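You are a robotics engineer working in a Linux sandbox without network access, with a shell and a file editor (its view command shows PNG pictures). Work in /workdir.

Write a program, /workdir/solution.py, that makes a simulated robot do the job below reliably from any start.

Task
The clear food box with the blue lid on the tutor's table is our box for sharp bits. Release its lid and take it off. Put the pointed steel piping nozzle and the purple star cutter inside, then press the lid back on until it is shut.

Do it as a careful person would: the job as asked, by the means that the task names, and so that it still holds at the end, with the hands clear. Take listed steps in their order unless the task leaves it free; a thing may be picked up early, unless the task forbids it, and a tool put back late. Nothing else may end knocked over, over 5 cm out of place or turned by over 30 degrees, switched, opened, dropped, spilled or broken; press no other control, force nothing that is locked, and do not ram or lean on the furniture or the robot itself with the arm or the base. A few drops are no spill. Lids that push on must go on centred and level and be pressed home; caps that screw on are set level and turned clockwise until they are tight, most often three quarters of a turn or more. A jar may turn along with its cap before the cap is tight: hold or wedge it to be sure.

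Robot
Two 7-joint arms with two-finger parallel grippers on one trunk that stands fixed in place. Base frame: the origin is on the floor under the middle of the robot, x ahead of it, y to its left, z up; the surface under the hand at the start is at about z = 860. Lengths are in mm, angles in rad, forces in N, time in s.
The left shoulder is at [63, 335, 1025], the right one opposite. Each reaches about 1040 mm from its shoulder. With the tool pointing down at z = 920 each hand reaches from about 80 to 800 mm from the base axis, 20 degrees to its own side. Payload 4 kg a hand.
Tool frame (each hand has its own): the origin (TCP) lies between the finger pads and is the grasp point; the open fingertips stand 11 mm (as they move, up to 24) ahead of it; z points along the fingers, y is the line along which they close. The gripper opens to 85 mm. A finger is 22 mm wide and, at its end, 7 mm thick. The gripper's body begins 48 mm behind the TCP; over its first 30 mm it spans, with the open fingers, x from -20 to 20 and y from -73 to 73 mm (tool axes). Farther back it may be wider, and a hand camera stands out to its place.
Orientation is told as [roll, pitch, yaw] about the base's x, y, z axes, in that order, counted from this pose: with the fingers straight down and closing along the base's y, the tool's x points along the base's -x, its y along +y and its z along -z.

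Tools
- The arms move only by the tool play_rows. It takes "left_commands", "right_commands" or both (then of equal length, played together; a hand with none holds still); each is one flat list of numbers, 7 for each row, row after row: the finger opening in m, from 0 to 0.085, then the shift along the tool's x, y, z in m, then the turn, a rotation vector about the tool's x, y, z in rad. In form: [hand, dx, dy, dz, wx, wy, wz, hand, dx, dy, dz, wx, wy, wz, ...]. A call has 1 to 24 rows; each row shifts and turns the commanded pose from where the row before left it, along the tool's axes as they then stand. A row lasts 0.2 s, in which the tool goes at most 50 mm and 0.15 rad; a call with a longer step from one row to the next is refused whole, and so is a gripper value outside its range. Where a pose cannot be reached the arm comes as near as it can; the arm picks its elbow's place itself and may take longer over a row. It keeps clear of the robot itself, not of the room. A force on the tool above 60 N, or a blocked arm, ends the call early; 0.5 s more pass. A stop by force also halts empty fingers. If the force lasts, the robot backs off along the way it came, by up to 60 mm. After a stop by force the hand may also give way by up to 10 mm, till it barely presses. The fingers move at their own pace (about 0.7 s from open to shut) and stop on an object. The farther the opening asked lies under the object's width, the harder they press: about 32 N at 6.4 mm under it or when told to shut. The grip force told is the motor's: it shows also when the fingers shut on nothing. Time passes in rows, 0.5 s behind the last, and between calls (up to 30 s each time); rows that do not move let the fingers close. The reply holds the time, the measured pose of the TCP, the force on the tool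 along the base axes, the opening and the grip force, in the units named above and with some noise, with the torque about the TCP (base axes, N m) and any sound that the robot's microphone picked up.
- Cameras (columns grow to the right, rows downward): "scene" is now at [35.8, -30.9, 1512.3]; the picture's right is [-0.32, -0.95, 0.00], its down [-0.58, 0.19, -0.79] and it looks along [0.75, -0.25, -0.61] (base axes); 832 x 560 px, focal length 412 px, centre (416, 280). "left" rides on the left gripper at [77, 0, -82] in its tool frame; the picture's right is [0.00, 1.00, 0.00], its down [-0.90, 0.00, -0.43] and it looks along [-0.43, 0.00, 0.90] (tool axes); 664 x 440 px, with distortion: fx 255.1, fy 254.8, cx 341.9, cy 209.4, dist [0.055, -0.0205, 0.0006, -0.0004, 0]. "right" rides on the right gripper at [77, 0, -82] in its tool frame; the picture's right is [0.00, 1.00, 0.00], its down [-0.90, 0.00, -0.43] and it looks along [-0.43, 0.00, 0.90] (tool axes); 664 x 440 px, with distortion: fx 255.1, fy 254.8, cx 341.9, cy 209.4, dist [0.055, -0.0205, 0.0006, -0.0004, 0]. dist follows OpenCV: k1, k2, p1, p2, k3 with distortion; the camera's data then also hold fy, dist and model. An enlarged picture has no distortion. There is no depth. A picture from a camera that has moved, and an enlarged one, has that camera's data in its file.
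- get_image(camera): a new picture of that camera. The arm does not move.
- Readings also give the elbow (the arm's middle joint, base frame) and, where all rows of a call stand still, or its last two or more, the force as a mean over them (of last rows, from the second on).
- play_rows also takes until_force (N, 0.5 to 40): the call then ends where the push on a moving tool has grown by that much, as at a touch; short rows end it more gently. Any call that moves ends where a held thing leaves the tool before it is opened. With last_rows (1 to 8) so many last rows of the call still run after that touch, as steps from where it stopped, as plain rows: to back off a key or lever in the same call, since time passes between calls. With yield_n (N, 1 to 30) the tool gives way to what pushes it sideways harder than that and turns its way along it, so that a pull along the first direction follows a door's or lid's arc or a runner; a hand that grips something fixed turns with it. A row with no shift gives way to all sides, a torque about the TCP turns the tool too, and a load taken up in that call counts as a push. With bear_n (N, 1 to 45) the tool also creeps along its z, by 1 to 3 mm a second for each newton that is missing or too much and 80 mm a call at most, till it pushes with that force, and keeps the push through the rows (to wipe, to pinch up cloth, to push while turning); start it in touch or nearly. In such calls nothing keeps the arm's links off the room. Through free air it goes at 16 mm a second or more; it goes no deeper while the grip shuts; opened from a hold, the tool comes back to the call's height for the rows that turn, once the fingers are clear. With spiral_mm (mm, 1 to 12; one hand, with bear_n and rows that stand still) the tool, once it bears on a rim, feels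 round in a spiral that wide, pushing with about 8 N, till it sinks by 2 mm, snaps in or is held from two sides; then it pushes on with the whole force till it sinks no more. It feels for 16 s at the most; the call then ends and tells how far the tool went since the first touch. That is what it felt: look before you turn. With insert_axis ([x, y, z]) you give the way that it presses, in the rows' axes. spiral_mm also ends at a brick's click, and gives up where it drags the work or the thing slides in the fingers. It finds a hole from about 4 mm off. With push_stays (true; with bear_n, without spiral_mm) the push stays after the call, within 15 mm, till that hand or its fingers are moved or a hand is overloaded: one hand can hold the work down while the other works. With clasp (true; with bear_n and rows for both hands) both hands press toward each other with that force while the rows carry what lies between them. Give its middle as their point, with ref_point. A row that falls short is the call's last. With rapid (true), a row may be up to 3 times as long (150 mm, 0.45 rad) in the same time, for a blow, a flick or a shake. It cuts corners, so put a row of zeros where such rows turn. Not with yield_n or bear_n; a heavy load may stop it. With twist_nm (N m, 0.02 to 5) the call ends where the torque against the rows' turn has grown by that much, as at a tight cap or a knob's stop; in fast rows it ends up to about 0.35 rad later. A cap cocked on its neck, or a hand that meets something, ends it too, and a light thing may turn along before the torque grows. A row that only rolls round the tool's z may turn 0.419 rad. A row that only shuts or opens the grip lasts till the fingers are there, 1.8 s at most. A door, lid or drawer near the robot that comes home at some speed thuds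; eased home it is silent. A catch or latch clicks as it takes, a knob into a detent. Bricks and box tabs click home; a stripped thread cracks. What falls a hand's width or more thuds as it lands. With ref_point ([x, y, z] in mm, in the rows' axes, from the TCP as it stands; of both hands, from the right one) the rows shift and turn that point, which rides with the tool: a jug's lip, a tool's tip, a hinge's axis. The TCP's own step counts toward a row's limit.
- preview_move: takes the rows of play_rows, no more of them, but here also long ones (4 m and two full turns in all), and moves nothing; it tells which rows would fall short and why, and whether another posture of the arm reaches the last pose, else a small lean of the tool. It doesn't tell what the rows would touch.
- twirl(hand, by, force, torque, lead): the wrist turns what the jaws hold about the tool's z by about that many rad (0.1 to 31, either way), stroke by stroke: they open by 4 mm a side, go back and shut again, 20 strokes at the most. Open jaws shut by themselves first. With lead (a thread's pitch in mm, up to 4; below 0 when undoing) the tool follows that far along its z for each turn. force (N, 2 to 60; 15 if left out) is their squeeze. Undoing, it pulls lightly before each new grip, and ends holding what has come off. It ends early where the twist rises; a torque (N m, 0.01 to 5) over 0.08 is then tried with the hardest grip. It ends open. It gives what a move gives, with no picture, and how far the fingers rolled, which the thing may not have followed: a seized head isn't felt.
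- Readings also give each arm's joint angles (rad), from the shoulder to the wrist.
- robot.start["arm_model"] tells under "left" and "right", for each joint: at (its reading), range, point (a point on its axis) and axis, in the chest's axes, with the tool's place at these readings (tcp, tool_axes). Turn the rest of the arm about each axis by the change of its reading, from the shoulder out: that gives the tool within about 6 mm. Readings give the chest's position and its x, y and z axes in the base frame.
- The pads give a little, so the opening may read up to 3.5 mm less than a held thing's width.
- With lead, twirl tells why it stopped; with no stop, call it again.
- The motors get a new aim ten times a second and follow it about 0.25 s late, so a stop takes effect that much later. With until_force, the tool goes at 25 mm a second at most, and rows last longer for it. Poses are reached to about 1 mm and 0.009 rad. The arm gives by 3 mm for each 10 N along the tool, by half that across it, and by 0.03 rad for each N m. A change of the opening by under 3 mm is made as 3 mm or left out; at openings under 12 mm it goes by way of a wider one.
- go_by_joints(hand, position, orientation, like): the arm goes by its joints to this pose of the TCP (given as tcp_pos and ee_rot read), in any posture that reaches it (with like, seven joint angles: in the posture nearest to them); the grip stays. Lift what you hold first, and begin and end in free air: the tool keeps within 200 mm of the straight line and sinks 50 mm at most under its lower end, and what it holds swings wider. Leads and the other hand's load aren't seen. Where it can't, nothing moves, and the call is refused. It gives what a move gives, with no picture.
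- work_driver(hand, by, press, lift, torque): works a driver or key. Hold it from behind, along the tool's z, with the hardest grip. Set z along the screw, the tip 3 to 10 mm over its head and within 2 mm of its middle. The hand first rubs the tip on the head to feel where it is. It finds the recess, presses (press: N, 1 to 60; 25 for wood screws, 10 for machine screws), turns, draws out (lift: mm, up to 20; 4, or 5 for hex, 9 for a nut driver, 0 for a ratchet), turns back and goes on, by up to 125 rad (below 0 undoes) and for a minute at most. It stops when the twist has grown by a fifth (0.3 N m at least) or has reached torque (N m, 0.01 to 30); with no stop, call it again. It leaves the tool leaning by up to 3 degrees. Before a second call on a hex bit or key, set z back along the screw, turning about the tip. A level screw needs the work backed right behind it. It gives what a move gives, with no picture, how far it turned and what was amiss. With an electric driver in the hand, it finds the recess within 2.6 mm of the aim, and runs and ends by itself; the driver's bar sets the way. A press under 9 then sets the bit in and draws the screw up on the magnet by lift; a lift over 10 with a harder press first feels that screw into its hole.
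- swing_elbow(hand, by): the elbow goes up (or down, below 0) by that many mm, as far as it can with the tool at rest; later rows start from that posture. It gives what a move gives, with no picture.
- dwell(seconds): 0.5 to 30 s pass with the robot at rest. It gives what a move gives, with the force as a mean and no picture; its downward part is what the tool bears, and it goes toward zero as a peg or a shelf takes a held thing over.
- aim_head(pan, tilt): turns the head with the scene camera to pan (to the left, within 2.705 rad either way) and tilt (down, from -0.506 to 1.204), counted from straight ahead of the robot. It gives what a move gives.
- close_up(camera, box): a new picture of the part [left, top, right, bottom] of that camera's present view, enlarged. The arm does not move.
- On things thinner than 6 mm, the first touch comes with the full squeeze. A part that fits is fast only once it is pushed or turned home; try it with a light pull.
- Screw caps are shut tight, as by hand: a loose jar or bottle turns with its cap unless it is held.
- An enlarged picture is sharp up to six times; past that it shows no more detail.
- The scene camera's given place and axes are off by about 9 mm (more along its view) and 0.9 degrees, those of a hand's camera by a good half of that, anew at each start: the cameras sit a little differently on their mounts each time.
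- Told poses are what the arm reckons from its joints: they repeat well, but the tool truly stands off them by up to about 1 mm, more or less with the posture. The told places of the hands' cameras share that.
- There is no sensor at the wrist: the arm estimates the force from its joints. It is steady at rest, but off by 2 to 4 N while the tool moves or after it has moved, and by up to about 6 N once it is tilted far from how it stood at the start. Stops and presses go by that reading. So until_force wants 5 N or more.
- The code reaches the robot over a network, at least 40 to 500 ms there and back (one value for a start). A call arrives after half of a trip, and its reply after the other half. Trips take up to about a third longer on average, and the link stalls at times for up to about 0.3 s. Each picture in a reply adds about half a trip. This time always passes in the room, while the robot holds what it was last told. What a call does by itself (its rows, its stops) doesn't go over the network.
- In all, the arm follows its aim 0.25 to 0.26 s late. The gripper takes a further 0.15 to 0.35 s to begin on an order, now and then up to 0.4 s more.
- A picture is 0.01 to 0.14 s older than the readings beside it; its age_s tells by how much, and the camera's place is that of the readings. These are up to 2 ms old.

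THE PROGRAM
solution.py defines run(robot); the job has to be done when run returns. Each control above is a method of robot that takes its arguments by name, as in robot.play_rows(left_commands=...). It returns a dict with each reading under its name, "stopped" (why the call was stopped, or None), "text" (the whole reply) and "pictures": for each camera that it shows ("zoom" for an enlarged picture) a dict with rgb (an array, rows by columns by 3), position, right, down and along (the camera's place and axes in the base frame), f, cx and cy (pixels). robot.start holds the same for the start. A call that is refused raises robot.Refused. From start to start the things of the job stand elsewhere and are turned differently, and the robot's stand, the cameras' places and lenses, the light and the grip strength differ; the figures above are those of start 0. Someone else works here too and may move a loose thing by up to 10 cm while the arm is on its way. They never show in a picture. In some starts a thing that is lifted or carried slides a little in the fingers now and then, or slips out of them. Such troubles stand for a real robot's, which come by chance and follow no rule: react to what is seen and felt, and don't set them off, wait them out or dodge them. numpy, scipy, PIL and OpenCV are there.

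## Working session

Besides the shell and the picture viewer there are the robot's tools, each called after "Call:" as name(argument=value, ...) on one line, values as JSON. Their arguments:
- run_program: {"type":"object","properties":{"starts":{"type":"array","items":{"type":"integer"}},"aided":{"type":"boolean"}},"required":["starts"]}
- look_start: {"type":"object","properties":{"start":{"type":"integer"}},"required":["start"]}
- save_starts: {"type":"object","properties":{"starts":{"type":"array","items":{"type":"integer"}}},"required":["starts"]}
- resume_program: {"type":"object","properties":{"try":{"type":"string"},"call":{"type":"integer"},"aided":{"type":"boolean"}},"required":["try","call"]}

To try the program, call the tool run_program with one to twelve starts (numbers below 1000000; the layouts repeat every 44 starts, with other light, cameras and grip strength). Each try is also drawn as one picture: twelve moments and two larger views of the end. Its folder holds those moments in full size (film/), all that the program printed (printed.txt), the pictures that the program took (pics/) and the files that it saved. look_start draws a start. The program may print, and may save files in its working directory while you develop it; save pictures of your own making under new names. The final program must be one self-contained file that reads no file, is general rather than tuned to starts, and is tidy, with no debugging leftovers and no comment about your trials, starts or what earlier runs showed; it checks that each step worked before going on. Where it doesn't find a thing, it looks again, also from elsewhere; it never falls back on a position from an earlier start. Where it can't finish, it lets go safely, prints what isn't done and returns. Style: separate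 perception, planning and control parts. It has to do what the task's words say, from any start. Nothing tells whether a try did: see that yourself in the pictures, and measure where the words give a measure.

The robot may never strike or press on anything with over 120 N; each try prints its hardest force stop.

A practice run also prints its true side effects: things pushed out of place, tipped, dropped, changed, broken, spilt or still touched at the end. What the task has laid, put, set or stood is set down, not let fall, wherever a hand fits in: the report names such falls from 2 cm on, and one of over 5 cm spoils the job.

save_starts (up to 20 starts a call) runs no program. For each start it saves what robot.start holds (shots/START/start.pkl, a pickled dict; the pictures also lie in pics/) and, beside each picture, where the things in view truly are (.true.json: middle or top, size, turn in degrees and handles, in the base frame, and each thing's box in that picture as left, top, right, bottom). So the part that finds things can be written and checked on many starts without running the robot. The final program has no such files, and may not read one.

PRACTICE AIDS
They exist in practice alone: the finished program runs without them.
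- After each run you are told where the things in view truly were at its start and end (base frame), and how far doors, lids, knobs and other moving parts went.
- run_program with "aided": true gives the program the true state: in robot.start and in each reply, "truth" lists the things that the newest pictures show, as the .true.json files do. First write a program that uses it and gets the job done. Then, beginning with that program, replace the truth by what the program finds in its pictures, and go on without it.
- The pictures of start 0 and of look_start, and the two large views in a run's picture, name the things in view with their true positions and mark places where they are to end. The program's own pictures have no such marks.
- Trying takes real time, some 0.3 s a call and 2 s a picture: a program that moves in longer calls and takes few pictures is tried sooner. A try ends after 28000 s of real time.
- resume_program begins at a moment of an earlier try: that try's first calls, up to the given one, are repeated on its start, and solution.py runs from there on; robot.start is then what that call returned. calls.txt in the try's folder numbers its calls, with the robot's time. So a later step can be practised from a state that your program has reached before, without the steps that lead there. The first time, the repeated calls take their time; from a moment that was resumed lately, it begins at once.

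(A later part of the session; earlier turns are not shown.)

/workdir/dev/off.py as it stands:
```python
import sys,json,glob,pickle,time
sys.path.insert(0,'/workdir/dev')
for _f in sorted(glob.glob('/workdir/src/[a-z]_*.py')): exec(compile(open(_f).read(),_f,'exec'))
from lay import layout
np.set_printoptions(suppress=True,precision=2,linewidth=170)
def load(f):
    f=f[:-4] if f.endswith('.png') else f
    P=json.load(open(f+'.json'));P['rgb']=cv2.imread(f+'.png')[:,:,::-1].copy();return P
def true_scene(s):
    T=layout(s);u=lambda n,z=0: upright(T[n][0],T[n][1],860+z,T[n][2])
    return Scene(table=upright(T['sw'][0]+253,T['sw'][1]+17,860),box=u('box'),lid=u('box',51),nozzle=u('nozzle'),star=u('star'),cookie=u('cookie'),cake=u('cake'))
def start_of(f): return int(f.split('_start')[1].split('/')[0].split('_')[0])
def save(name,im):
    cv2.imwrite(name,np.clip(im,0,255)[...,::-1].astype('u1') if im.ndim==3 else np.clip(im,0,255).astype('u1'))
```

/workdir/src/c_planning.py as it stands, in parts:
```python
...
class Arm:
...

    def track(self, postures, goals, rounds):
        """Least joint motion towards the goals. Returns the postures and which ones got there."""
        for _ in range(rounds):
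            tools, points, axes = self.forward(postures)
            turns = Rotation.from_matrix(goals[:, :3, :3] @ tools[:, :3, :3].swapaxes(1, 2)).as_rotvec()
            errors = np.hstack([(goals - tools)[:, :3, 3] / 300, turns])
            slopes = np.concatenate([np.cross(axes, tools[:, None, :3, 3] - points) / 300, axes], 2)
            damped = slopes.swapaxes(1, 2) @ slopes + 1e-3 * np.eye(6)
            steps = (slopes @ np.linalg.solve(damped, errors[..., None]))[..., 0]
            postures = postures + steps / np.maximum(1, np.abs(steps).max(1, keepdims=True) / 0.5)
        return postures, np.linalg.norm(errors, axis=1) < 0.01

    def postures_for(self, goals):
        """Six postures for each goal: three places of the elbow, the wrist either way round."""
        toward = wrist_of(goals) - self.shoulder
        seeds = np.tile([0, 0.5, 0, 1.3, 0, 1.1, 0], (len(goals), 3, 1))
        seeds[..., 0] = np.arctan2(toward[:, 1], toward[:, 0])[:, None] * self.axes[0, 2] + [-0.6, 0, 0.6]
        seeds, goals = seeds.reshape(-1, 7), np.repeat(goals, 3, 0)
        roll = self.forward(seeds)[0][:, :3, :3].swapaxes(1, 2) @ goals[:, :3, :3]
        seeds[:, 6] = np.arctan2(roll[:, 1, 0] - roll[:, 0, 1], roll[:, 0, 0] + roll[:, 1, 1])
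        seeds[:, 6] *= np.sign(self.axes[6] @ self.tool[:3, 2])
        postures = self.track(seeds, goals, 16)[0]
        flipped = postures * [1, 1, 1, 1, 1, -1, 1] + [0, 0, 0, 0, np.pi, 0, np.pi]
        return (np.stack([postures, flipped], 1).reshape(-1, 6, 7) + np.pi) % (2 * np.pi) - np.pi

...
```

```bash
cd /workdir; python - <<'E'
p='src/c_planning.py';s=open(p).read()
s=s.replace('''    def track(self, postures, goals, rounds):
''','''    def track(self, postures, goals, rounds, free=np.ones(7)):
''').replace('''/ 300, axes], 2)
''','''/ 300, axes], 2)
            slopes *= free[:, None]
''').replace('''* self.axes[0, 2] + [-0.6, 0, 0.6]
''','''* self.axes[0, 2]
        seeds[..., 2] = [-0.5, 0, 0.5]
''').replace("self.track(seeds, goals, 16)[0]","self.track(seeds, goals, 18, free=np.array([1, 1, 0, 1, 1, 1, 1]))[0]")
open(p,'w').write(s)
E
OMP_NUM_THREADS=1 python dev/plansim.py | sed 's/dip//g'
```

```text
0 v L c0.4 1.15 <way 2> <stow 2> v R c0.4 1.15 hold R c2.3 0.45 -0.20 pinch L c0.5 0.60 q7=-0.7 <way 3> park L c2.2 0.60 [ -80. -299.] noz R c3.8 1.42 w2 sta R c6.5 1.32 w2 lid NONE press R c0.4 1.42 3s
1 v L c0.4 1.15 <way 2> <stow 2> v R c0.4 1.15 hold R c0.3 0.45 -0.00 pinch L c0.4 0.60 q7=-0.9 <way 2> park L c1.6 0.60 [  70. -197.] noz L c6.4 1.27 w1 sta R c6.2 1.32 w2 lid NONE press R c0.6 1.27 2s
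2 v L c0.4 1.15 <way 2> <stow 2> v R c0.4 1.15 hold R c0.3 0.45 -0.00 pinch L c0.6 0.60 q7=-1.1 <way 2> park L c1.7 0.60 [  35. -218.] noz L c2.5 1.57 <way 3> w4 <stow 2> sta NONE lid NONE press R c0.6 1.27 2s
3 v L c0.5 1.15 <way 2> <stow 2> v R c0.3 1.15 hold R c0.4 0.45 -0.00 pinch L c0.4 0.60 q7=-0.5 <way 2> park L c1.8 0.60 [-105.  182.] noz R c6.6 1.27 w1 sta R c4.0 1.57 w2 lid NONE press L c0.4 1.42 3s
4 v L c0.6 1.00 <way 2> <stow 2> v R c0.3 1.15 hold R c0.7 0.45 -0.00 pinch L c0.5 0.60 q7=-0.3 <way 2> park L c1.6 0.60 [  0. 208.] noz R c2.9 1.32 w3 sta R c3.6 1.57 w2 lid NONE press R c0.4 1.42 3s
5 v L c0.4 1.15 <way 2> <stow 2> v R c0.4 1.15 hold R c0.7 0.45 -0.00 pinch L c0.3 0.60 q7=-0.7 <way 2> park L c1.7 0.60 [  4. 210.] noz R c4.5 1.32 w2 sta NONE lid NONE press L c0.5 1.42 3s
6 v L c0.4 1.15 <way 2> <stow 2> v R c0.4 1.15 hold R c0.4 0.45 -0.00 pinch L c0.5 0.60 q7=-0.8 <way 2> park L c1.7 0.60 [  35. -223.] noz L c2.8 1.42 <way 2> w4 <stow 2> sta R c4.9 1.42 w1 lid NONE press R c0.4 1.42 4s
7 v L c0.4 1.15 <way 2> <stow 2> v R c0.4 1.15 hold R c0.3 0.45 -0.00 pinch L c0.4 0.60 q7=-0.9 <way 2> park L c1.7 0.60 [  2. 210.] noz L c3.0 1.57 <way 2> w4 <stow 2> sta R c5.5 1.42 w1 lid NONE press L c0.4 1.42 4s
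8 v L c0.4 1.15 <way 2> <stow 2> v R c0.5 1.15 hold R c0.3 0.45 -0.00 pinch L c2.1 0.60 q7=-1.1 <way 2> park L c2.5 0.60 [  70. -341.] noz L c2.4 1.57 <way 2> w4 <stow 2> sta L c5.5 1.42 <way 2> w1 <stow 2> lid NONE press R c0.6 1.27 3s
9 v L c0.4 1.15 <way 2> <stow 2> v R c0.4 1.15 hold R c0.4 0.45 -0.00 pinch L c0.4 0.60 q7=-0.7 <way 2> park L c1.6 0.60 [   0. -210.] noz R c3.3 1.57 w4 sta R c4.9 1.42 w1 lid NONE press R c0.4 1.42 4s
10 v L c0.4 1.15 <way 2> <stow 2> v R c0.4 1.15 hold R c1.5 0.45 0.15 pinch L c0.4 0.60 q7=-0.8 <way 2> park L c2.3 0.60 [  42. -332.] noz L c2.0 1.57 <way 2> w4 <stow 2> sta R c4.6 1.57 w2 lid NONE press R c0.4 1.42 4s
11 v L c0.4 1.15 <way 2> <stow 2> v R c0.4 1.15 hold R c0.3 0.45 -0.00 pinch L c0.5 0.60 q7=-1.0 <way 2> park L c1.9 0.60 [ -35. -201.] noz L c3.4 1.32 <way 2> w1 <stow 2> sta R c9.4 1.27 w1 lid NONE press R c0.4 1.42 2s
12 v L c0.5 1.15 <way 2> <stow 2> v R c0.3 1.15 hold R c0.5 0.45 -0.00 pinch L c0.4 0.60 q7=-0.5 <way 2> park L c1.7 0.60 [  0. 222.] noz R c3.1 1.42 w4 sta R c3.6 nan w2 lid NONE press L c0.4 1.42 3s
13 v L c0.4 1.15 <way 2> <stow 2> v R c0.4 1.15 hold R c0.8 0.52 -0.00 pinch L c0.3 0.60 q7=-0.6 <way 2> park L c1.8 0.60 [-11. 210.] noz R c5.2 1.27 w1 sta R c5.8 1.32 w1 lid NONE press L c0.4 1.42 3s
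14 v L c0.4 1.15 <way 2> <stow 2> v R c0.4 1.15 hold R c0.3 0.45 -0.00 pinch L c0.5 0.60 q7=-1.0 <way 2> park L c1.7 0.60 [  35. -214.] noz L c2.6 1.57 <way 2> w4 <stow 2> sta L c4.8 1.42 w1 <stow 2> lid NONE press R c0.6 1.27 3s
15 v L c0.5 1.15 <way 2> <stow 2> v R c0.3 1.15 hold R c0.4 0.45 -0.00 pinch L c0.4 0.60 q7=-0.6 <way 2> park L c1.7 0.60 [-35. 200.] noz L c5.0 1.32 <way 2> w2 <stow 2> sta R c4.4 1.57 w2 lid NONE press L c0.4 1.42 3s
16 v L c0.5 1.00 <way 2> <stow 2> v R c0.4 1.00 hold R c1.9 0.52 -0.10 pinch L c0.4 0.60 q7=-0.5 <way 2> park L c2.2 0.60 [-90. 245.] noz NONE sta R c4.1 1.12 w5 lid L c2.3 0.60 <way 2> press R c1.0 1.12 2s
17 v L c0.5 1.15 <way 2> <stow 2> v R c0.5 1.00 ASIDE nozzle L c0.9 1.42 <way 2> <stow 2> hold R c1.1 0.45 -0.10 pinch L c0.4 0.60 q7=-0.5 <way 2> park L c2.2 0.60 [ -88. -210.] noz NONE sta R c6.2 1.02 w1 lid L c2.2 0.60 <way 2> press L c1.1 1.12 4s
18 v L c0.4 1.15 <way 2> <stow 2> v R c0.4 1.15 hold R c0.7 0.45 -0.00 pinch L c0.4 0.60 q7=-0.5 <way 2> park L c1.8 0.60 [-166.   70.] noz L c6.9 1.27 <way 3> w1 <stow 2> sta NONE lid NONE press L c0.4 1.42 2s
19 v L c0.5 1.15 <way 2> <stow 2> v R c0.3 1.15 hold R c0.6 0.45 -0.00 pinch L c0.8 0.60 q7=-0.4 <way 2> park L c1.7 0.60 [  0. 220.] noz R c3.5 1.42 w4 sta R c3.9 1.57 w2 lid NONE press L c0.5 1.42 3s
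20 v L c0.4 1.15 <way 2> <stow 2> v R c0.4 1.15 hold R c0.4 0.45 -0.00 pinch L c0.9 0.60 q7=-0.8 <way 2> park L c1.8 0.60 [122. 210.] noz R c2.2 1.57 w4 sta R c4.5 1.57 w2 lid NONE press L c0.6 1.27 4s
21 v L c0.5 1.15 <way 2> <stow 2> v R c0.3 1.15 hold R c0.4 0.45 -0.00 pinch L c0.4 0.60 q7=-0.5 <way 2> park L c1.7 0.60 [  0. 217.] noz R c2.1 1.57 w4 sta R c4.7 1.42 w1 lid NONE press L c0.4 1.42 3s
22 v L c0.4 1.15 <way 2> <stow 2> v R c0.4 1.15 hold R c0.4 0.45 -0.00 pinch L c0.7 0.60 q7=-0.9 <way 2> park L c1.7 0.60 [ 122. -175.] noz L c2.1 1.57 <way 2> w4 <stow 2> sta R c4.1 1.57 w2 lid NONE press R c0.5 1.42 4s
23 v L c0.5 1.15 <way 2> <stow 2> v R c0.3 1.15 hold R c0.6 0.45 -0.00 pinch L c0.4 0.60 q7=-0.4 <way 2> park L c1.8 0.60 [ 70. 207.] noz R c4.2 1.32 w3 sta R c3.6 1.57 w2 lid NONE press L c0.6 1.27 3s
24 v L c0.4 1.15 <way 2> <stow 2> v R c0.4 1.15 hold R c0.3 0.45 -0.00 pinch L c0.5 0.60 q7=-1.0 <way 2> park L c2.0 0.60 [ 38. 245.] noz L c2.3 1.57 <way 2> w4 <stow 2> sta R c7.1 1.32 w1 lid NONE press L c0.4 1.42 3s
25 v L c0.5 1.15 <way 2> <stow 2> v R c0.3 1.15 hold R c0.7 0.45 -0.00 pinch L c0.4 0.60 q7=-0.6 <way 2> park L c2.5 0.60 [  70. -207.] noz R c2.4 1.42 w4 sta R c3.6 1.57 w2 lid NONE press R c0.4 1.42 4s
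26 v L c0.5 1.15 <way 2> <stow 2> v R c0.4 1.15 hold R c0.4 0.45 -0.00 pinch L c0.5 0.60 q7=-0.8 <way 2> park L c1.6 0.60 [ 110. -175.] noz L c2.1 1.57 <way 2> w4 <stow 2> sta R c3.7 1.57 w2 lid NONE press R c0.4 1.42 4s
27 v L c0.5 1.00 <way 2> <stow 2> v R c0.3 1.15 hold R c0.5 0.45 -0.00 pinch L c0.4 0.60 q7=-0.4 <way 2> park L c2.1 0.60 [-105.  247.] noz R c3.2 1.32 w3 sta R c3.9 nan w2 lid NONE press L c0.4 1.42 3s
28 v L c0.5 1.15 <way 2> <stow 2> v R c0.3 1.15 hold R c0.7 0.45 -0.00 pinch L c0.4 0.60 q7=-0.5 <way 2> park L c1.6 0.60 [ 70. 193.] noz R c2.3 1.42 w4 sta R c4.7 1.42 w1 lid NONE press L c0.6 1.27 3s
29 v L c0.4 1.15 <way 2> <stow 2> v R c0.4 1.15 hold R c0.4 0.45 -0.00 pinch L c0.5 0.60 q7=-0.8 <way 2> park L c1.7 0.60 [-70. 199.] noz L c3.3 1.32 <way 2> w3 <stow 2> sta R c4.8 1.42 w1 lid NONE press L c0.4 1.42 3s
30 v L c0.5 1.15 <way 2> <stow 2> v R c0.4 1.15 hold R c0.4 0.45 -0.00 pinch L c0.5 0.60 q7=-0.8 <way 2> park L c1.6 0.60 [ 104. -175.] noz L c2.2 1.57 <way 3> w4 <stow 2> sta R c3.7 1.57 w2 lid NONE press R c0.4 1.42 3s
31 v L c0.5 1.15 <way 2> <stow 2> v R c0.3 1.15 hold R c0.4 0.45 -0.00 pinch L c0.4 0.60 q7=-0.5 <way 2> park L c1.6 0.60 [  0. 204.] noz R c2.2 1.57 w4 sta R c4.1 1.57 w2 lid NONE press L c0.4 1.42 3s
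32 v L c0.4 1.15 <way 2> <stow 2> v R c0.4 1.15 ASIDE nozzle R c0.8 1.42 hold R c0.3 0.45 -0.00 pinch L c0.4 0.60 q7=-0.8 <way 2> park L c1.8 0.60 [ 70. 198.] noz L c3.7 1.42 <way 2> w2 <stow 2> sta R c6.2 1.32 w2 lid NONE press L c0.6 1.27 5s
33 v L c0.6 1.00 <way 2> <stow 2> v R c0.3 1.15 hold R c0.5 0.45 -0.00 pinch L c0.4 0.60 q7=-0.4 <way 2> park L c1.9 0.60 [ 70. 257.] noz R c2.0 1.57 w4 sta R c4.9 1.42 w1 lid NONE press L c0.6 1.27 3s
34 v L c0.4 1.15 <way 2> <stow 2> v R c0.4 1.15 hold R c0.3 0.45 -0.00 pinch L c0.5 0.60 q7=-0.8 <way 2> park L c1.6 0.60 [ 105. -175.] noz L c2.3 1.57 <way 2> w4 <stow 2> sta R c5.0 1.42 w1 lid NONE press R c0.6 1.27 3s
35 v L c0.6 1.00 <way 2> <stow 2> v R c0.3 1.15 hold R c1.7 0.45 -0.15 pinch L c0.4 0.60 q7=-0.3 <way 2> park L c1.6 0.60 [ 63. 198.] noz R c2.1 nan w4 sta R c3.8 1.57 w2 lid NONE press R c0.6 1.27 3s
36 v L c0.4 1.15 <way 2> <stow 2> v R c0.4 1.00 hold R c0.7 0.45 -0.00 pinch L c0.3 0.60 q7=-0.7 <way 2> park L c1.5 0.60 [-167.   35.] noz NONE sta R c4.0 1.12 w5 lid L c1.9 0.60 <way 2> press L c1.0 1.12 2s
37 v L c0.4 1.15 <way 2> <stow 2> v R c0.4 1.15 hold R c0.4 0.45 -0.00 pinch L c0.5 0.60 q7=-0.8 <way 2> park L c1.8 0.60 [ -35. -221.] noz L c5.0 1.27 w1 sta R c7.4 1.27 w0 lid NONE press R c0.4 1.42 3s
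38 v L c0.4 1.15 <way 2> <stow 2> v R c0.4 1.15 hold R c0.4 0.45 -0.00 pinch L c0.4 0.60 q7=-0.7 <way 2> park L c1.8 0.60 [ 37. 245.] noz R c3.3 1.42 w2 sta R c4.7 1.42 w1 lid NONE press L c0.4 1.42 3s
39 v L c0.5 1.15 <way 2> <stow 2> v R c0.3 1.15 hold R c0.5 0.45 -0.00 pinch L c0.4 0.60 q7=-0.5 <way 2> park L c1.9 0.60 [-70. 235.] noz R c2.8 1.42 w4 sta R c3.7 1.57 w2 lid NONE press L c0.4 1.42 3s
40 v L c0.5 1.15 <way 2> <stow 2> v R c0.3 1.15 hold R c0.5 0.45 -0.00 pinch L c0.4 0.60 q7=-0.6 <way 2> park L c1.7 0.60 [ 70. 200.] noz R c2.3 1.42 w4 sta R c3.7 1.57 w2 lid NONE press L c0.5 1.42 3s
41 v L c0.4 1.15 <way 2> <stow 2> v R c0.4 1.15 ASIDE nozzle L c1.0 1.42 <way 2> <stow 2> hold R c0.3 0.45 -0.00 pinch L c0.5 0.60 q7=-1.0 <way 2> park L c1.9 0.60 [ -35. -233.] noz L c2.7 1.57 <way 2> w4 <stow 2> sta NONE lid NONE press R c0.4 1.42 4s
42 v L c0.4 1.15 <way 2> <stow 2> v R c0.4 1.15 hold R c0.4 0.45 -0.00 pinch L c0.3 0.60 q7=-0.6 <way 2> park L c1.6 0.60 [-17. 210.] noz R c5.0 1.32 w2 sta NONE lid NONE press L c0.4 1.42 3s
43 v L c0.6 1.00 <way 2> <stow 2> v R c0.4 1.00 hold R c2.5 0.52 -0.20 pinch L c0.4 0.60 q7=-0.2 <way 2> park L c1.5 0.60 [-183.    1.] noz NONE sta R c5.8 1.02 w1 lid R c1.9 0.60 press R c1.4 1.12 1s/workdir/dev/plansim.py:4: RuntimeWarning: invalid value encountered in arcsin
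  T=p.poses[min(2,len(p.poses)-1)];return '%s c%.1f dip%.2f'%(p.hand[0].upper(),p.cost,np.arcsin(-T[2,2]))
```

```bash
cd /workdir; ls; ls src dev; cat src/a_geometry.py
```

```text
dev
pics
runs
shots
solution.py
src
start0
dev:
base.py
e1.py
e2.py
lay.py
list.py
meas.py
mont.py
off.py
plansim.py

src:
a_geometry.py
b_perception.py
c_planning.py
"""Open the clear food box, put the piping nozzle and the star cutter in, and shut it again.

Lengths are in mm, angles in rad, and poses are 4 x 4 matrices in the base frame. The parts are:
geometry, perception, planning, control, and the job that ties them together.
"""
import itertools
from dataclasses import dataclass, field, replace

import cv2
import numpy as np
from scipy.optimize import least_squares
from scipy.spatial.transform import Rotation

# =====================================================================================
# Geometry
# =====================================================================================

HANDS = ('left', 'right')
TABLE_Z = 860.0
UP = np.array([0.0, 0.0, 1.0])
FINGERS_DOWN = np.diag([-1.0, 1.0, -1.0])


class Trouble(Exception):
    """A step could not be done."""


def pose(position=(0, 0, 0), axes=None):
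    T = np.eye(4)
    T[:3, 3] = position
    if axes is not None:
        T[:3, :3] = axes
    return T


def turn(x=0.0, y=0.0, z=0.0):
    """The pose that only turns, by this rotation vector."""
    return pose(axes=Rotation.from_rotvec([x, y, z]).as_matrix())


def shift(x=0.0, y=0.0, z=0.0):
    return pose((x, y, z))


def nudge(step):
    """The pose of a shift and a rotation vector, given as six numbers."""
    return shift(*step[:3]) @ turn(*step[3:])


def step_of(T):
    return np.r_[T[:3, 3], Rotation.from_matrix(T[:3, :3]).as_rotvec()]


def inverse(T):
    return pose(-T[:3, :3].T @ T[:3, 3], T[:3, :3].T)


def apply(T, points):
    return points @ T[:3, :3].T + T[:3, 3]


def upright(x, y, z, yaw=0.0):
    return shift(x, y, z) @ turn(z=yaw)


def yaw_of(T):
    return np.arctan2(T[1, 0], T[0, 0])


def tilt_of(T):
    return np.arccos(np.clip(T[2, 2], -1, 1))


def apart(A, B):
    """Distance and angle between two poses."""
    step = step_of(inverse(A) @ B)
    return np.linalg.norm(step[:3]), np.linalg.norm(step[3:])


def between(A, B, share):
    step = step_of(inverse(A) @ B)
    return A @ nudge(step * share)


def aim(heading, dip, roll=0.0):
    """Tool axes with the fingers pointing along a heading, dip under the horizontal.

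    At roll 0 the fingers close horizontally and the camera rides on top.
    """
    along = np.array([np.cos(heading) * np.cos(dip), np.sin(heading) * np.cos(dip), -np.sin(dip)])
    closing = np.array([np.sin(heading), -np.cos(heading), 0.0])
    return pose(axes=np.column_stack([np.cross(closing, along), closing, along])) @ turn(z=roll)


def rounded_outline(half_length, half_width, radius, z, segments=6):
    """The corners of a rounded rectangle whose length lies along x."""
    points = []
    for quarter, (sx, sy) in enumerate([(1, 1), (-1, 1), (-1, -1), (1, -1)]):
        for angle in (quarter + np.linspace(0, 1, segments + 1)) * np.pi / 2:
            points.append([sx * (half_length - radius) + radius * np.cos(angle),
                           sy * (half_width - radius) + radius * np.sin(angle), z])
    return np.array(points)


def cuboid(xs, ys, zs):
    return np.array(list(itertools.product(xs, ys, zs)), float)


def star_petals():
    spokes = np.arange(-3, 4)
    radius = STAR_RADIUS * (1 - np.abs(spokes) / 6)
    angle = spokes * np.pi / 15
    flat = np.vstack([[0, 0], np.column_stack([radius * np.cos(angle), radius * np.sin(angle)])])
    petal = np.array([[x, y, z] for x, y in flat for z in (0, STAR_HEIGHT)])
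    return [apply(turn(z=k * STAR_PITCH), petal) for k in range(5)]


# The things. Each has its origin under its middle; the lid's lies at its skirt's lower edge.
# A shape is a list of convex parts, each given by its corners.
TABLE_HALF = np.array([300.0, 500.0])
RIM_Z, BOX_FLOOR_Z = 61.0, 4.0
LID_SHUT_Z, LID_RESTING_Z, LID_PARKED_Z = 51.0, 53.0, 10.0
LID_HALF_WIDTH, LID_DISH_Z = 49.0, 13.0
STAR_RADIUS, STAR_HEIGHT, STAR_PITCH = 27.2, 20.0, 2 * np.pi / 5
ICING_Z = 31.0

LID_SHAPE = [np.vstack([rounded_outline(84.8, 48.75, 29.4, z) for z in (0, 15.4)])] + [
    cuboid([side * 83.3, side * 86.3], [-25, 25], [-LID_PARKED_Z, 10]) for side in (1, -1)]
STAR_SHAPE = star_petals()
CAKE_SHAPE = [np.vstack([rounded_outline(r, r, r, z) for z in (0, top)])
              for r, top in [(122, 18), (100, 185), (68, 262)]]


@dataclass
class Scene:
    """What is known of the table: the poses of the things, None while one is not found."""
    table: np.ndarray = None
    box: np.ndarray = None
    lid: np.ndarray = None
    nozzle: np.ndarray = None
    star: np.ndarray = None
    cookie: np.ndarray = None
    cake: np.ndarray = None
    nozzle_lies: bool = False
```

```bash
cd /workdir; cat src/b_perception.py
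```

```text
# =====================================================================================
# Perception
# =====================================================================================

class View:
    """A picture without distortion or colour cast, and the pose of its camera."""

    def __init__(self, picture, mount, table):
        self.f = float(picture['f'])
        self.centre = np.array([picture['cx'], picture['cy']]) - 0.5
        self.rgb = np.asarray(picture['rgb'], np.float32)
        if picture.get('dist') is not None:
            ideal = np.array([[self.f, 0, self.centre[0]], [0, self.f, self.centre[1]], [0, 0, 1]])
            lens = ideal.copy()
            lens[1, 1] = picture.get('fy', self.f)
            self.rgb = cv2.undistort(self.rgb, lens, np.array(picture['dist'], float), None, ideal)
        self.size = np.array(self.rgb.shape[1::-1])
        axes = np.column_stack([picture['right'], picture['down'], picture['along']])
        self.told = pose(picture['position'], Rotation.from_matrix(axes).as_matrix())
        self.pose = self.told @ mount
        self.rgb /= self.colour_cast(table)
        logs = np.log(cv2.GaussianBlur(self.rgb, (0, 0), 0.7) + 15)
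        self.red = logs[..., 0] - logs[..., 1]
        self.blue = logs[..., 2] - logs[..., 1]

    def colour_cast(self, table):
        """The tint of the grey table top."""
        grid = cuboid(np.linspace(-0.7, 0.9, 70) * TABLE_HALF[0],
                      np.linspace(-0.8, 0.8, 120) * TABLE_HALF[1], [0])
        colours = self.sample(self.rgb, apply(table, grid)[None])[0] + 1
        tints = colours / colours[:, 1:2]
        grey = (colours[:, 1] > 70) & (colours.max(1) < 250) & (np.abs(np.log(tints)).max(1) < 0.17)
        return np.median(tints[grey], 0) if grey.sum() > 20 else np.ones(3, np.float32)

    def pixels(self, in_camera):
        return self.centre + self.f * in_camera[..., :2] / np.maximum(in_camera[..., 2:], 1.0)

    def project(self, points):
        return self.pixels(apply(inverse(self.pose), points))

    def shows(self, points):
        pixels = self.project(points)
        return ((pixels >= 0) & (pixels < self.size - 1)).all(-1)

    def ray(self, pixel):
        direction = self.pose[:3, :3] @ np.r_[(pixel - self.centre) / self.f, 1]
        return self.pose[:3, 3], direction / np.linalg.norm(direction)

    def sample(self, image, points):
        pixels = self.project(points).astype(np.float32)
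        return cv2.remap(image, pixels[..., 0], pixels[..., 1], cv2.INTER_LINEAR)

    def mask(self, shape, T):
        """Where a shape at this pose lies in the picture."""
        mask = np.zeros(self.rgb.shape[:2], np.float32)
        for part in shape:
            part = apply(inverse(self.pose) @ T, part)
            if (part[:, 2] > 20).any():
                pixels = np.clip(self.pixels(part[part[:, 2] > 20]), -1e4, 1e4)
                cv2.fillConvexPoly(mask, cv2.convexHull(pixels.round().astype(np.int32)), 1.0)
        return mask


def ramp(values, low, high):
    return np.clip((values - low) / (high - low), 0, 1).astype(np.float32)


def lid_colour(view):
    return ramp(view.blue - view.red, 0.05, 0.14) * ramp(view.red, 0.0, -0.03)


def star_colour(view):
    return (ramp(view.blue, 0.05, 0.18) * ramp(view.red, -0.02, 0.04)
            * ramp(view.blue - view.red, -0.03, 0.04))


def icing_colour(view):
    return (ramp(view.red, 0.07, 0.18) * ramp(view.blue, -0.04, 0.02)
            * ramp(view.red - view.blue, 0.0, 0.06) * ramp(view.rgb[..., 0], 40, 70))


def tan_colour(view):
    return ramp(view.red - view.blue, 0.12, 0.3) * ramp(view.blue, -0.02, -0.08)


def dark_colour(view):
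    return ramp(view.rgb.max(-1), 120, 70)


def rounded_distance(points, half_length, half_width, radius):
    """Signed distance in the plane from a rounded rectangle."""
    x = np.abs(points[..., 0]) - (half_length - radius)
    y = np.abs(points[..., 1]) - (half_width - radius)
    return np.hypot(np.maximum(x, 0), np.maximum(y, 0)) + np.minimum(np.maximum(x, y), 0) - radius


def plane_grid(half, step):
    xs, ys = (np.arange(-int(h / step), int(h / step) + 1) * step for h in half)
    return np.stack([*np.meshgrid(xs, ys, indexing='ij'), np.zeros((len(xs), len(ys)))], -1)


def find_patch(view, colour, table, z, outline, inner, outer, step, yaws=(0.0,)):
    """The place on the table, at height z, where a colour best fills an outline and ends there.

    inner and outer are bands of distance from the outline. Returns the pose and a score up to 1.
    """
    grid = plane_grid(TABLE_HALF + 100, step)
    chart = view.sample(colour, apply(table @ shift(z=z), grid))
    on_table = rounded_distance(grid, *TABLE_HALF, 0) < 10
    best = None, -1.0
    for yaw in yaws:
        cells = plane_grid([np.hypot(*outline[:2]) + outer[1]] * 2, step)
        distance = rounded_distance(apply(turn(z=-yaw), cells), *outline)
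        inside, outside = ((distance >= low) & (distance <= high) for low, high in (inner, outer))
        kernel = (inside / inside.sum() - outside / outside.sum()).astype(np.float32)
        scores = on_table * cv2.filter2D(chart, -1, kernel, borderType=cv2.BORDER_CONSTANT)
        if scores.max() > best[1]:
            top = grid[scores >= scores.max() - 1e-3]
            place = top[len(top) // 2]
            best = table @ upright(*place, yaw), float(scores.max())
    return best


def find_table(view, guess):
    """The table top, from where it ends against the wooden floor."""
    step = 5.0
    grid = plane_grid(TABLE_HALF + 350, step)
    cells = plane_grid(TABLE_HALF + 60, step)
    distance = rounded_distance(cells, *TABLE_HALF, 0)
    free_edges = cells[..., 0] > 100 - TABLE_HALF[0]
    kernel = (np.sign(distance) * (np.abs(distance) < 50) * free_edges).astype(np.float32)
    floor = tan_colour(view)
    found = []
    for yaw in np.radians(np.arange(-20, 20.1, 0.5)):
        frame = guess @ turn(z=yaw)
        scores = cv2.filter2D(view.sample(floor, apply(frame, grid)), -1, kernel,
                              borderType=cv2.BORDER_CONSTANT) / (kernel > 0).sum()
        found.append((scores.max(), frame @ shift(*grid.reshape(-1, 3)[scores.argmax()])))
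    score, table = max(found, key=lambda entry: entry[0])
    return table if score > 0.25 else None


def find_cake(view, table):
    board, score = find_patch(view, dark_colour(view), table, 12, (122, 122, 122),
                              (-18, -3), (6, 22), 3.0)
    return board if score > 0.15 else None


def find_cookie(view, table):
    cookie, score = find_patch(view, tan_colour(view), table, 6, (35, 35, 35), (-35, -4), (6, 16), 2.0)
    return cookie if score > 0.5 else None


def off_cake(view, scene):
    if scene.cake is None:
        return np.float32(1)
    return 1 - view.mask(CAKE_SHAPE[1:], scene.cake)


def outline_samples(view, shape, T, spacing):
    """Points of a shape that lie on its outline in the picture, and the outline's normals there."""
    to_camera = inverse(view.pose) @ T
    hulls = []
    for part in shape:
        pixels = view.pixels(apply(to_camera, part))
        order = cv2.convexHull(pixels.astype(np.float32), returnPoints=False)[:, 0]
        sides = np.roll(pixels[order], -1, 0) - pixels[order]
        normals = sides[:, ::-1] * [1, -1] / (np.linalg.norm(sides, axis=1, keepdims=True) + 1e-9)
        hulls.append((part[order], normals, (pixels[order] * normals).sum(1)))
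    all_points, all_normals = [], []
    for corners, normals, _ in hulls:
        sides = np.roll(corners, -1, 0) - corners
        ends = np.r_[0, np.cumsum(np.linalg.norm(sides, axis=1))]
        along = np.arange(spacing / 2, ends[-1], spacing)
        side = np.searchsorted(ends, along) - 1
        points = corners[side] + sides[side] * ((along - ends[side]) / np.diff(ends)[side])[:, None]
        just_outside = view.pixels(apply(to_camera, points)) + 0.3 * normals[side]
        free = np.all([(just_outside @ n.T - d).max(1) > 0 for _, n, d in hulls], 0)
        all_points.append(points[free])
        all_normals.append(normals[side][free])
    return np.vstack(all_points), np.vstack(all_normals)


def profiles(image, pixels, normals, offsets):
    """The image along each normal; not a number outside the picture."""
    grid = (pixels[:, None] + offsets[:, None] * normals[:, None]).astype(np.float32)
    return cv2.remap(image, grid[..., 0], grid[..., 1], cv2.INTER_LINEAR, borderValue=np.nan)


def steepest_fall(image, pixels, normals, reach):
    """How far out along each normal the image falls most steeply, and how steeply."""
    offsets = np.arange(-reach - 1, reach + 1.01, 0.5)
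    values = profiles(image, pixels, normals, offsets)
    fall = np.nan_to_num(values[:, :-2] - values[:, 2:])
    peak = fall[:, 1:-1].argmax(1) + 1
    before, top, after = (fall[np.arange(len(peak)), peak + k] for k in (-1, 0, 1))
    fine = np.clip((after - before) / np.maximum(2 * top - before - after, 1e-6), -2, 2)
    return offsets[peak + 1] + 0.25 * fine, top


@dataclass
class Sighting:
    """A shape fitted to a picture: its pose, and the outline points that support it."""
    view: View
    pose: np.ndarray
    points: np.ndarray
    normals: np.ndarray
    pixels: np.ndarray
    support: float


ON_A_LEVEL = np.array([100, 100, 1e-3, 1e-5, 1e-5, 1.0])
ANYHOW = np.array([100, 100, 20, 0.15, 0.15, 1.0])


def fit_outline(view, image, shape, guess, freedom, reach, spacing=2.0):
    """Move a shape from a guess, as far as freedom lets it, until its outline lies on the edges."""
    T = guess
    scale = view.f / np.linalg.norm(view.pose[:3, 3] - guess[:3, 3])
    for span in np.maximum(np.array([1, 1, 0.6, 0.35, 0.2, 0, 0]) * reach * scale, 2.0):
        points, normals = outline_samples(view, shape, T, spacing)
        to_camera = inverse(view.pose) @ T
        local = apply(to_camera, points)
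        pixels, depth = view.pixels(local), np.maximum(local[:, 2:], 1.0)
        offsets, fall = steepest_fall(image, pixels, normals, span)
        edge = fall > max(3.0, 0.3 * np.percentile(fall, 85))
        slope = np.column_stack([normals, -(normals * local[:, :2] / depth).sum(1)])
        slope = slope * view.f / depth @ to_camera[:3, :3]
        jacobian = np.hstack([slope, np.cross(points, slope)])
        strayed, step = step_of(inverse(guess) @ T), np.zeros(6)
        for width in (span, span / 2, span / 3, span / 4):
            weights = edge / (1 + ((offsets - jacobian @ step) / width) ** 2) ** 2
            step = np.linalg.solve(jacobian.T @ (jacobian * weights[:, None]) + np.diag(freedom ** -2),
                                   jacobian.T @ (weights * offsets) - strayed / freedom ** 2)
        T = T @ nudge(step)
    good = edge & (np.abs(offsets - jacobian @ step) < 1.0)
    found = pixels + offsets[:, None] * normals
    return Sighting(view, T, points[good], normals[good], found[good], good.mean())


def fit_lid(view, guess, freedom, reach=10.0):
    blueness = np.maximum(view.rgb[..., 2] - view.rgb[..., 0], -3)
    return fit_outline(view, cv2.GaussianBlur(blueness, (0, 0), 0.7), LID_SHAPE, guess, freedom, reach)


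def find_lid(view, scene, z, freedom=ON_A_LEVEL):
    """A sighting of the lid, whose skirt is taken to be about z over the table."""
    rough, score = find_patch(view, lid_colour(view) * off_cake(view, scene), scene.table, z + 10,
                              (85, 49, 29), (-49, -3), (6, 26), 4.0, np.radians(np.arange(0, 180, 6)))
    if score < 0.4:
        return None
    sighting = fit_lid(view, rough @ shift(z=z), freedom)
    return sighting if sighting.support > 0.45 else None


def spot_star(view, scene):
    """Roughly where the star is, and how sure that is."""
    return find_patch(view, star_colour(view) * off_cake(view, scene), scene.table, STAR_HEIGHT / 2,
                      (27, 27, 27), (-27, -2), (10, 22), 2.0)


def fit_star(view, rough):
    purple = 100 * np.clip(view.blue, 0, 0.35)
    fits = [fit_outline(view, purple, STAR_SHAPE, rough @ turn(z=k * STAR_PITCH / 4), ON_A_LEVEL, 6.0, 1.5)
            for k in range(4)]
    return max(fits, key=lambda sighting: sighting.support)


def spot_icing(view, scene, z):
    """The ray to the middle of the pink icing on the nozzle, and how sure that is."""
    pink = icing_colour(view) * off_cake(view, scene)
    rough, score = find_patch(view, pink, scene.table, z, (9, 9, 9), (-9, 0), (12, 22), 2.0)
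    around = view.mask([cuboid([-16, 16], [-16, 16], [z - 14, z + 14])], rough)
    moments = cv2.moments(pink * around)
    if moments['m00'] < 1:
        return None, 0.0
    return view.ray(np.array([moments['m10'], moments['m01']]) / moments['m00']), score


def at_height(ray, z):
    origin, direction = ray
    return origin + direction * (z - origin[2]) / direction[2]


def meeting_point(rays):
    """The point nearest to all rays, and how far it lies from the farthest."""
    across = [np.eye(3) - np.outer(direction, direction) for _, direction in rays]
    point = np.linalg.lstsq(sum(across), sum(a @ ray[0] for a, ray in zip(across, rays)), rcond=None)[0]
    return point, max(np.linalg.norm(a @ (point - ray[0])) for a, ray in zip(across, rays))


def solve_mount(sightings, lid, lid_spread, mount_spread):
    """How a camera truly sits on its mount, from its sightings of the shut lid.

    Returns the mount's correction, the lid's pose and the misfit in pixels.
    """
    spread = np.r_[mount_spread, lid_spread, np.tile([0.3] * 3 + [0.002] * 3, len(sightings))]

    def unpack(values):
        values = values * spread
        return nudge(values[:6]), lid @ upright(*values[6:8], 0, values[8]), values[9:].reshape(-1, 6)

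    def misfits(values, wobbly=True):
        mount, lid_pose, wobbles = unpack(values)
        errors = []
        for sighting, wobble in zip(sightings, wobbles):
            same_way = sighting.pose[:3, 0] @ lid[:3, 0] > 0
            camera = sighting.view.told @ mount @ nudge(wobble * wobbly)
            local = apply(inverse(camera) @ lid_pose @ turn(z=0 if same_way else np.pi), sighting.points)
            errors.append(((sighting.view.pixels(local) - sighting.pixels) * sighting.normals).sum(1))
        return np.concatenate(errors)

    best = least_squares(lambda values: np.r_[misfits(values), values], np.zeros(len(spread))).x
    return *unpack(best)[:2], np.sqrt(np.mean(misfits(best, wobbly=False) ** 2))
```

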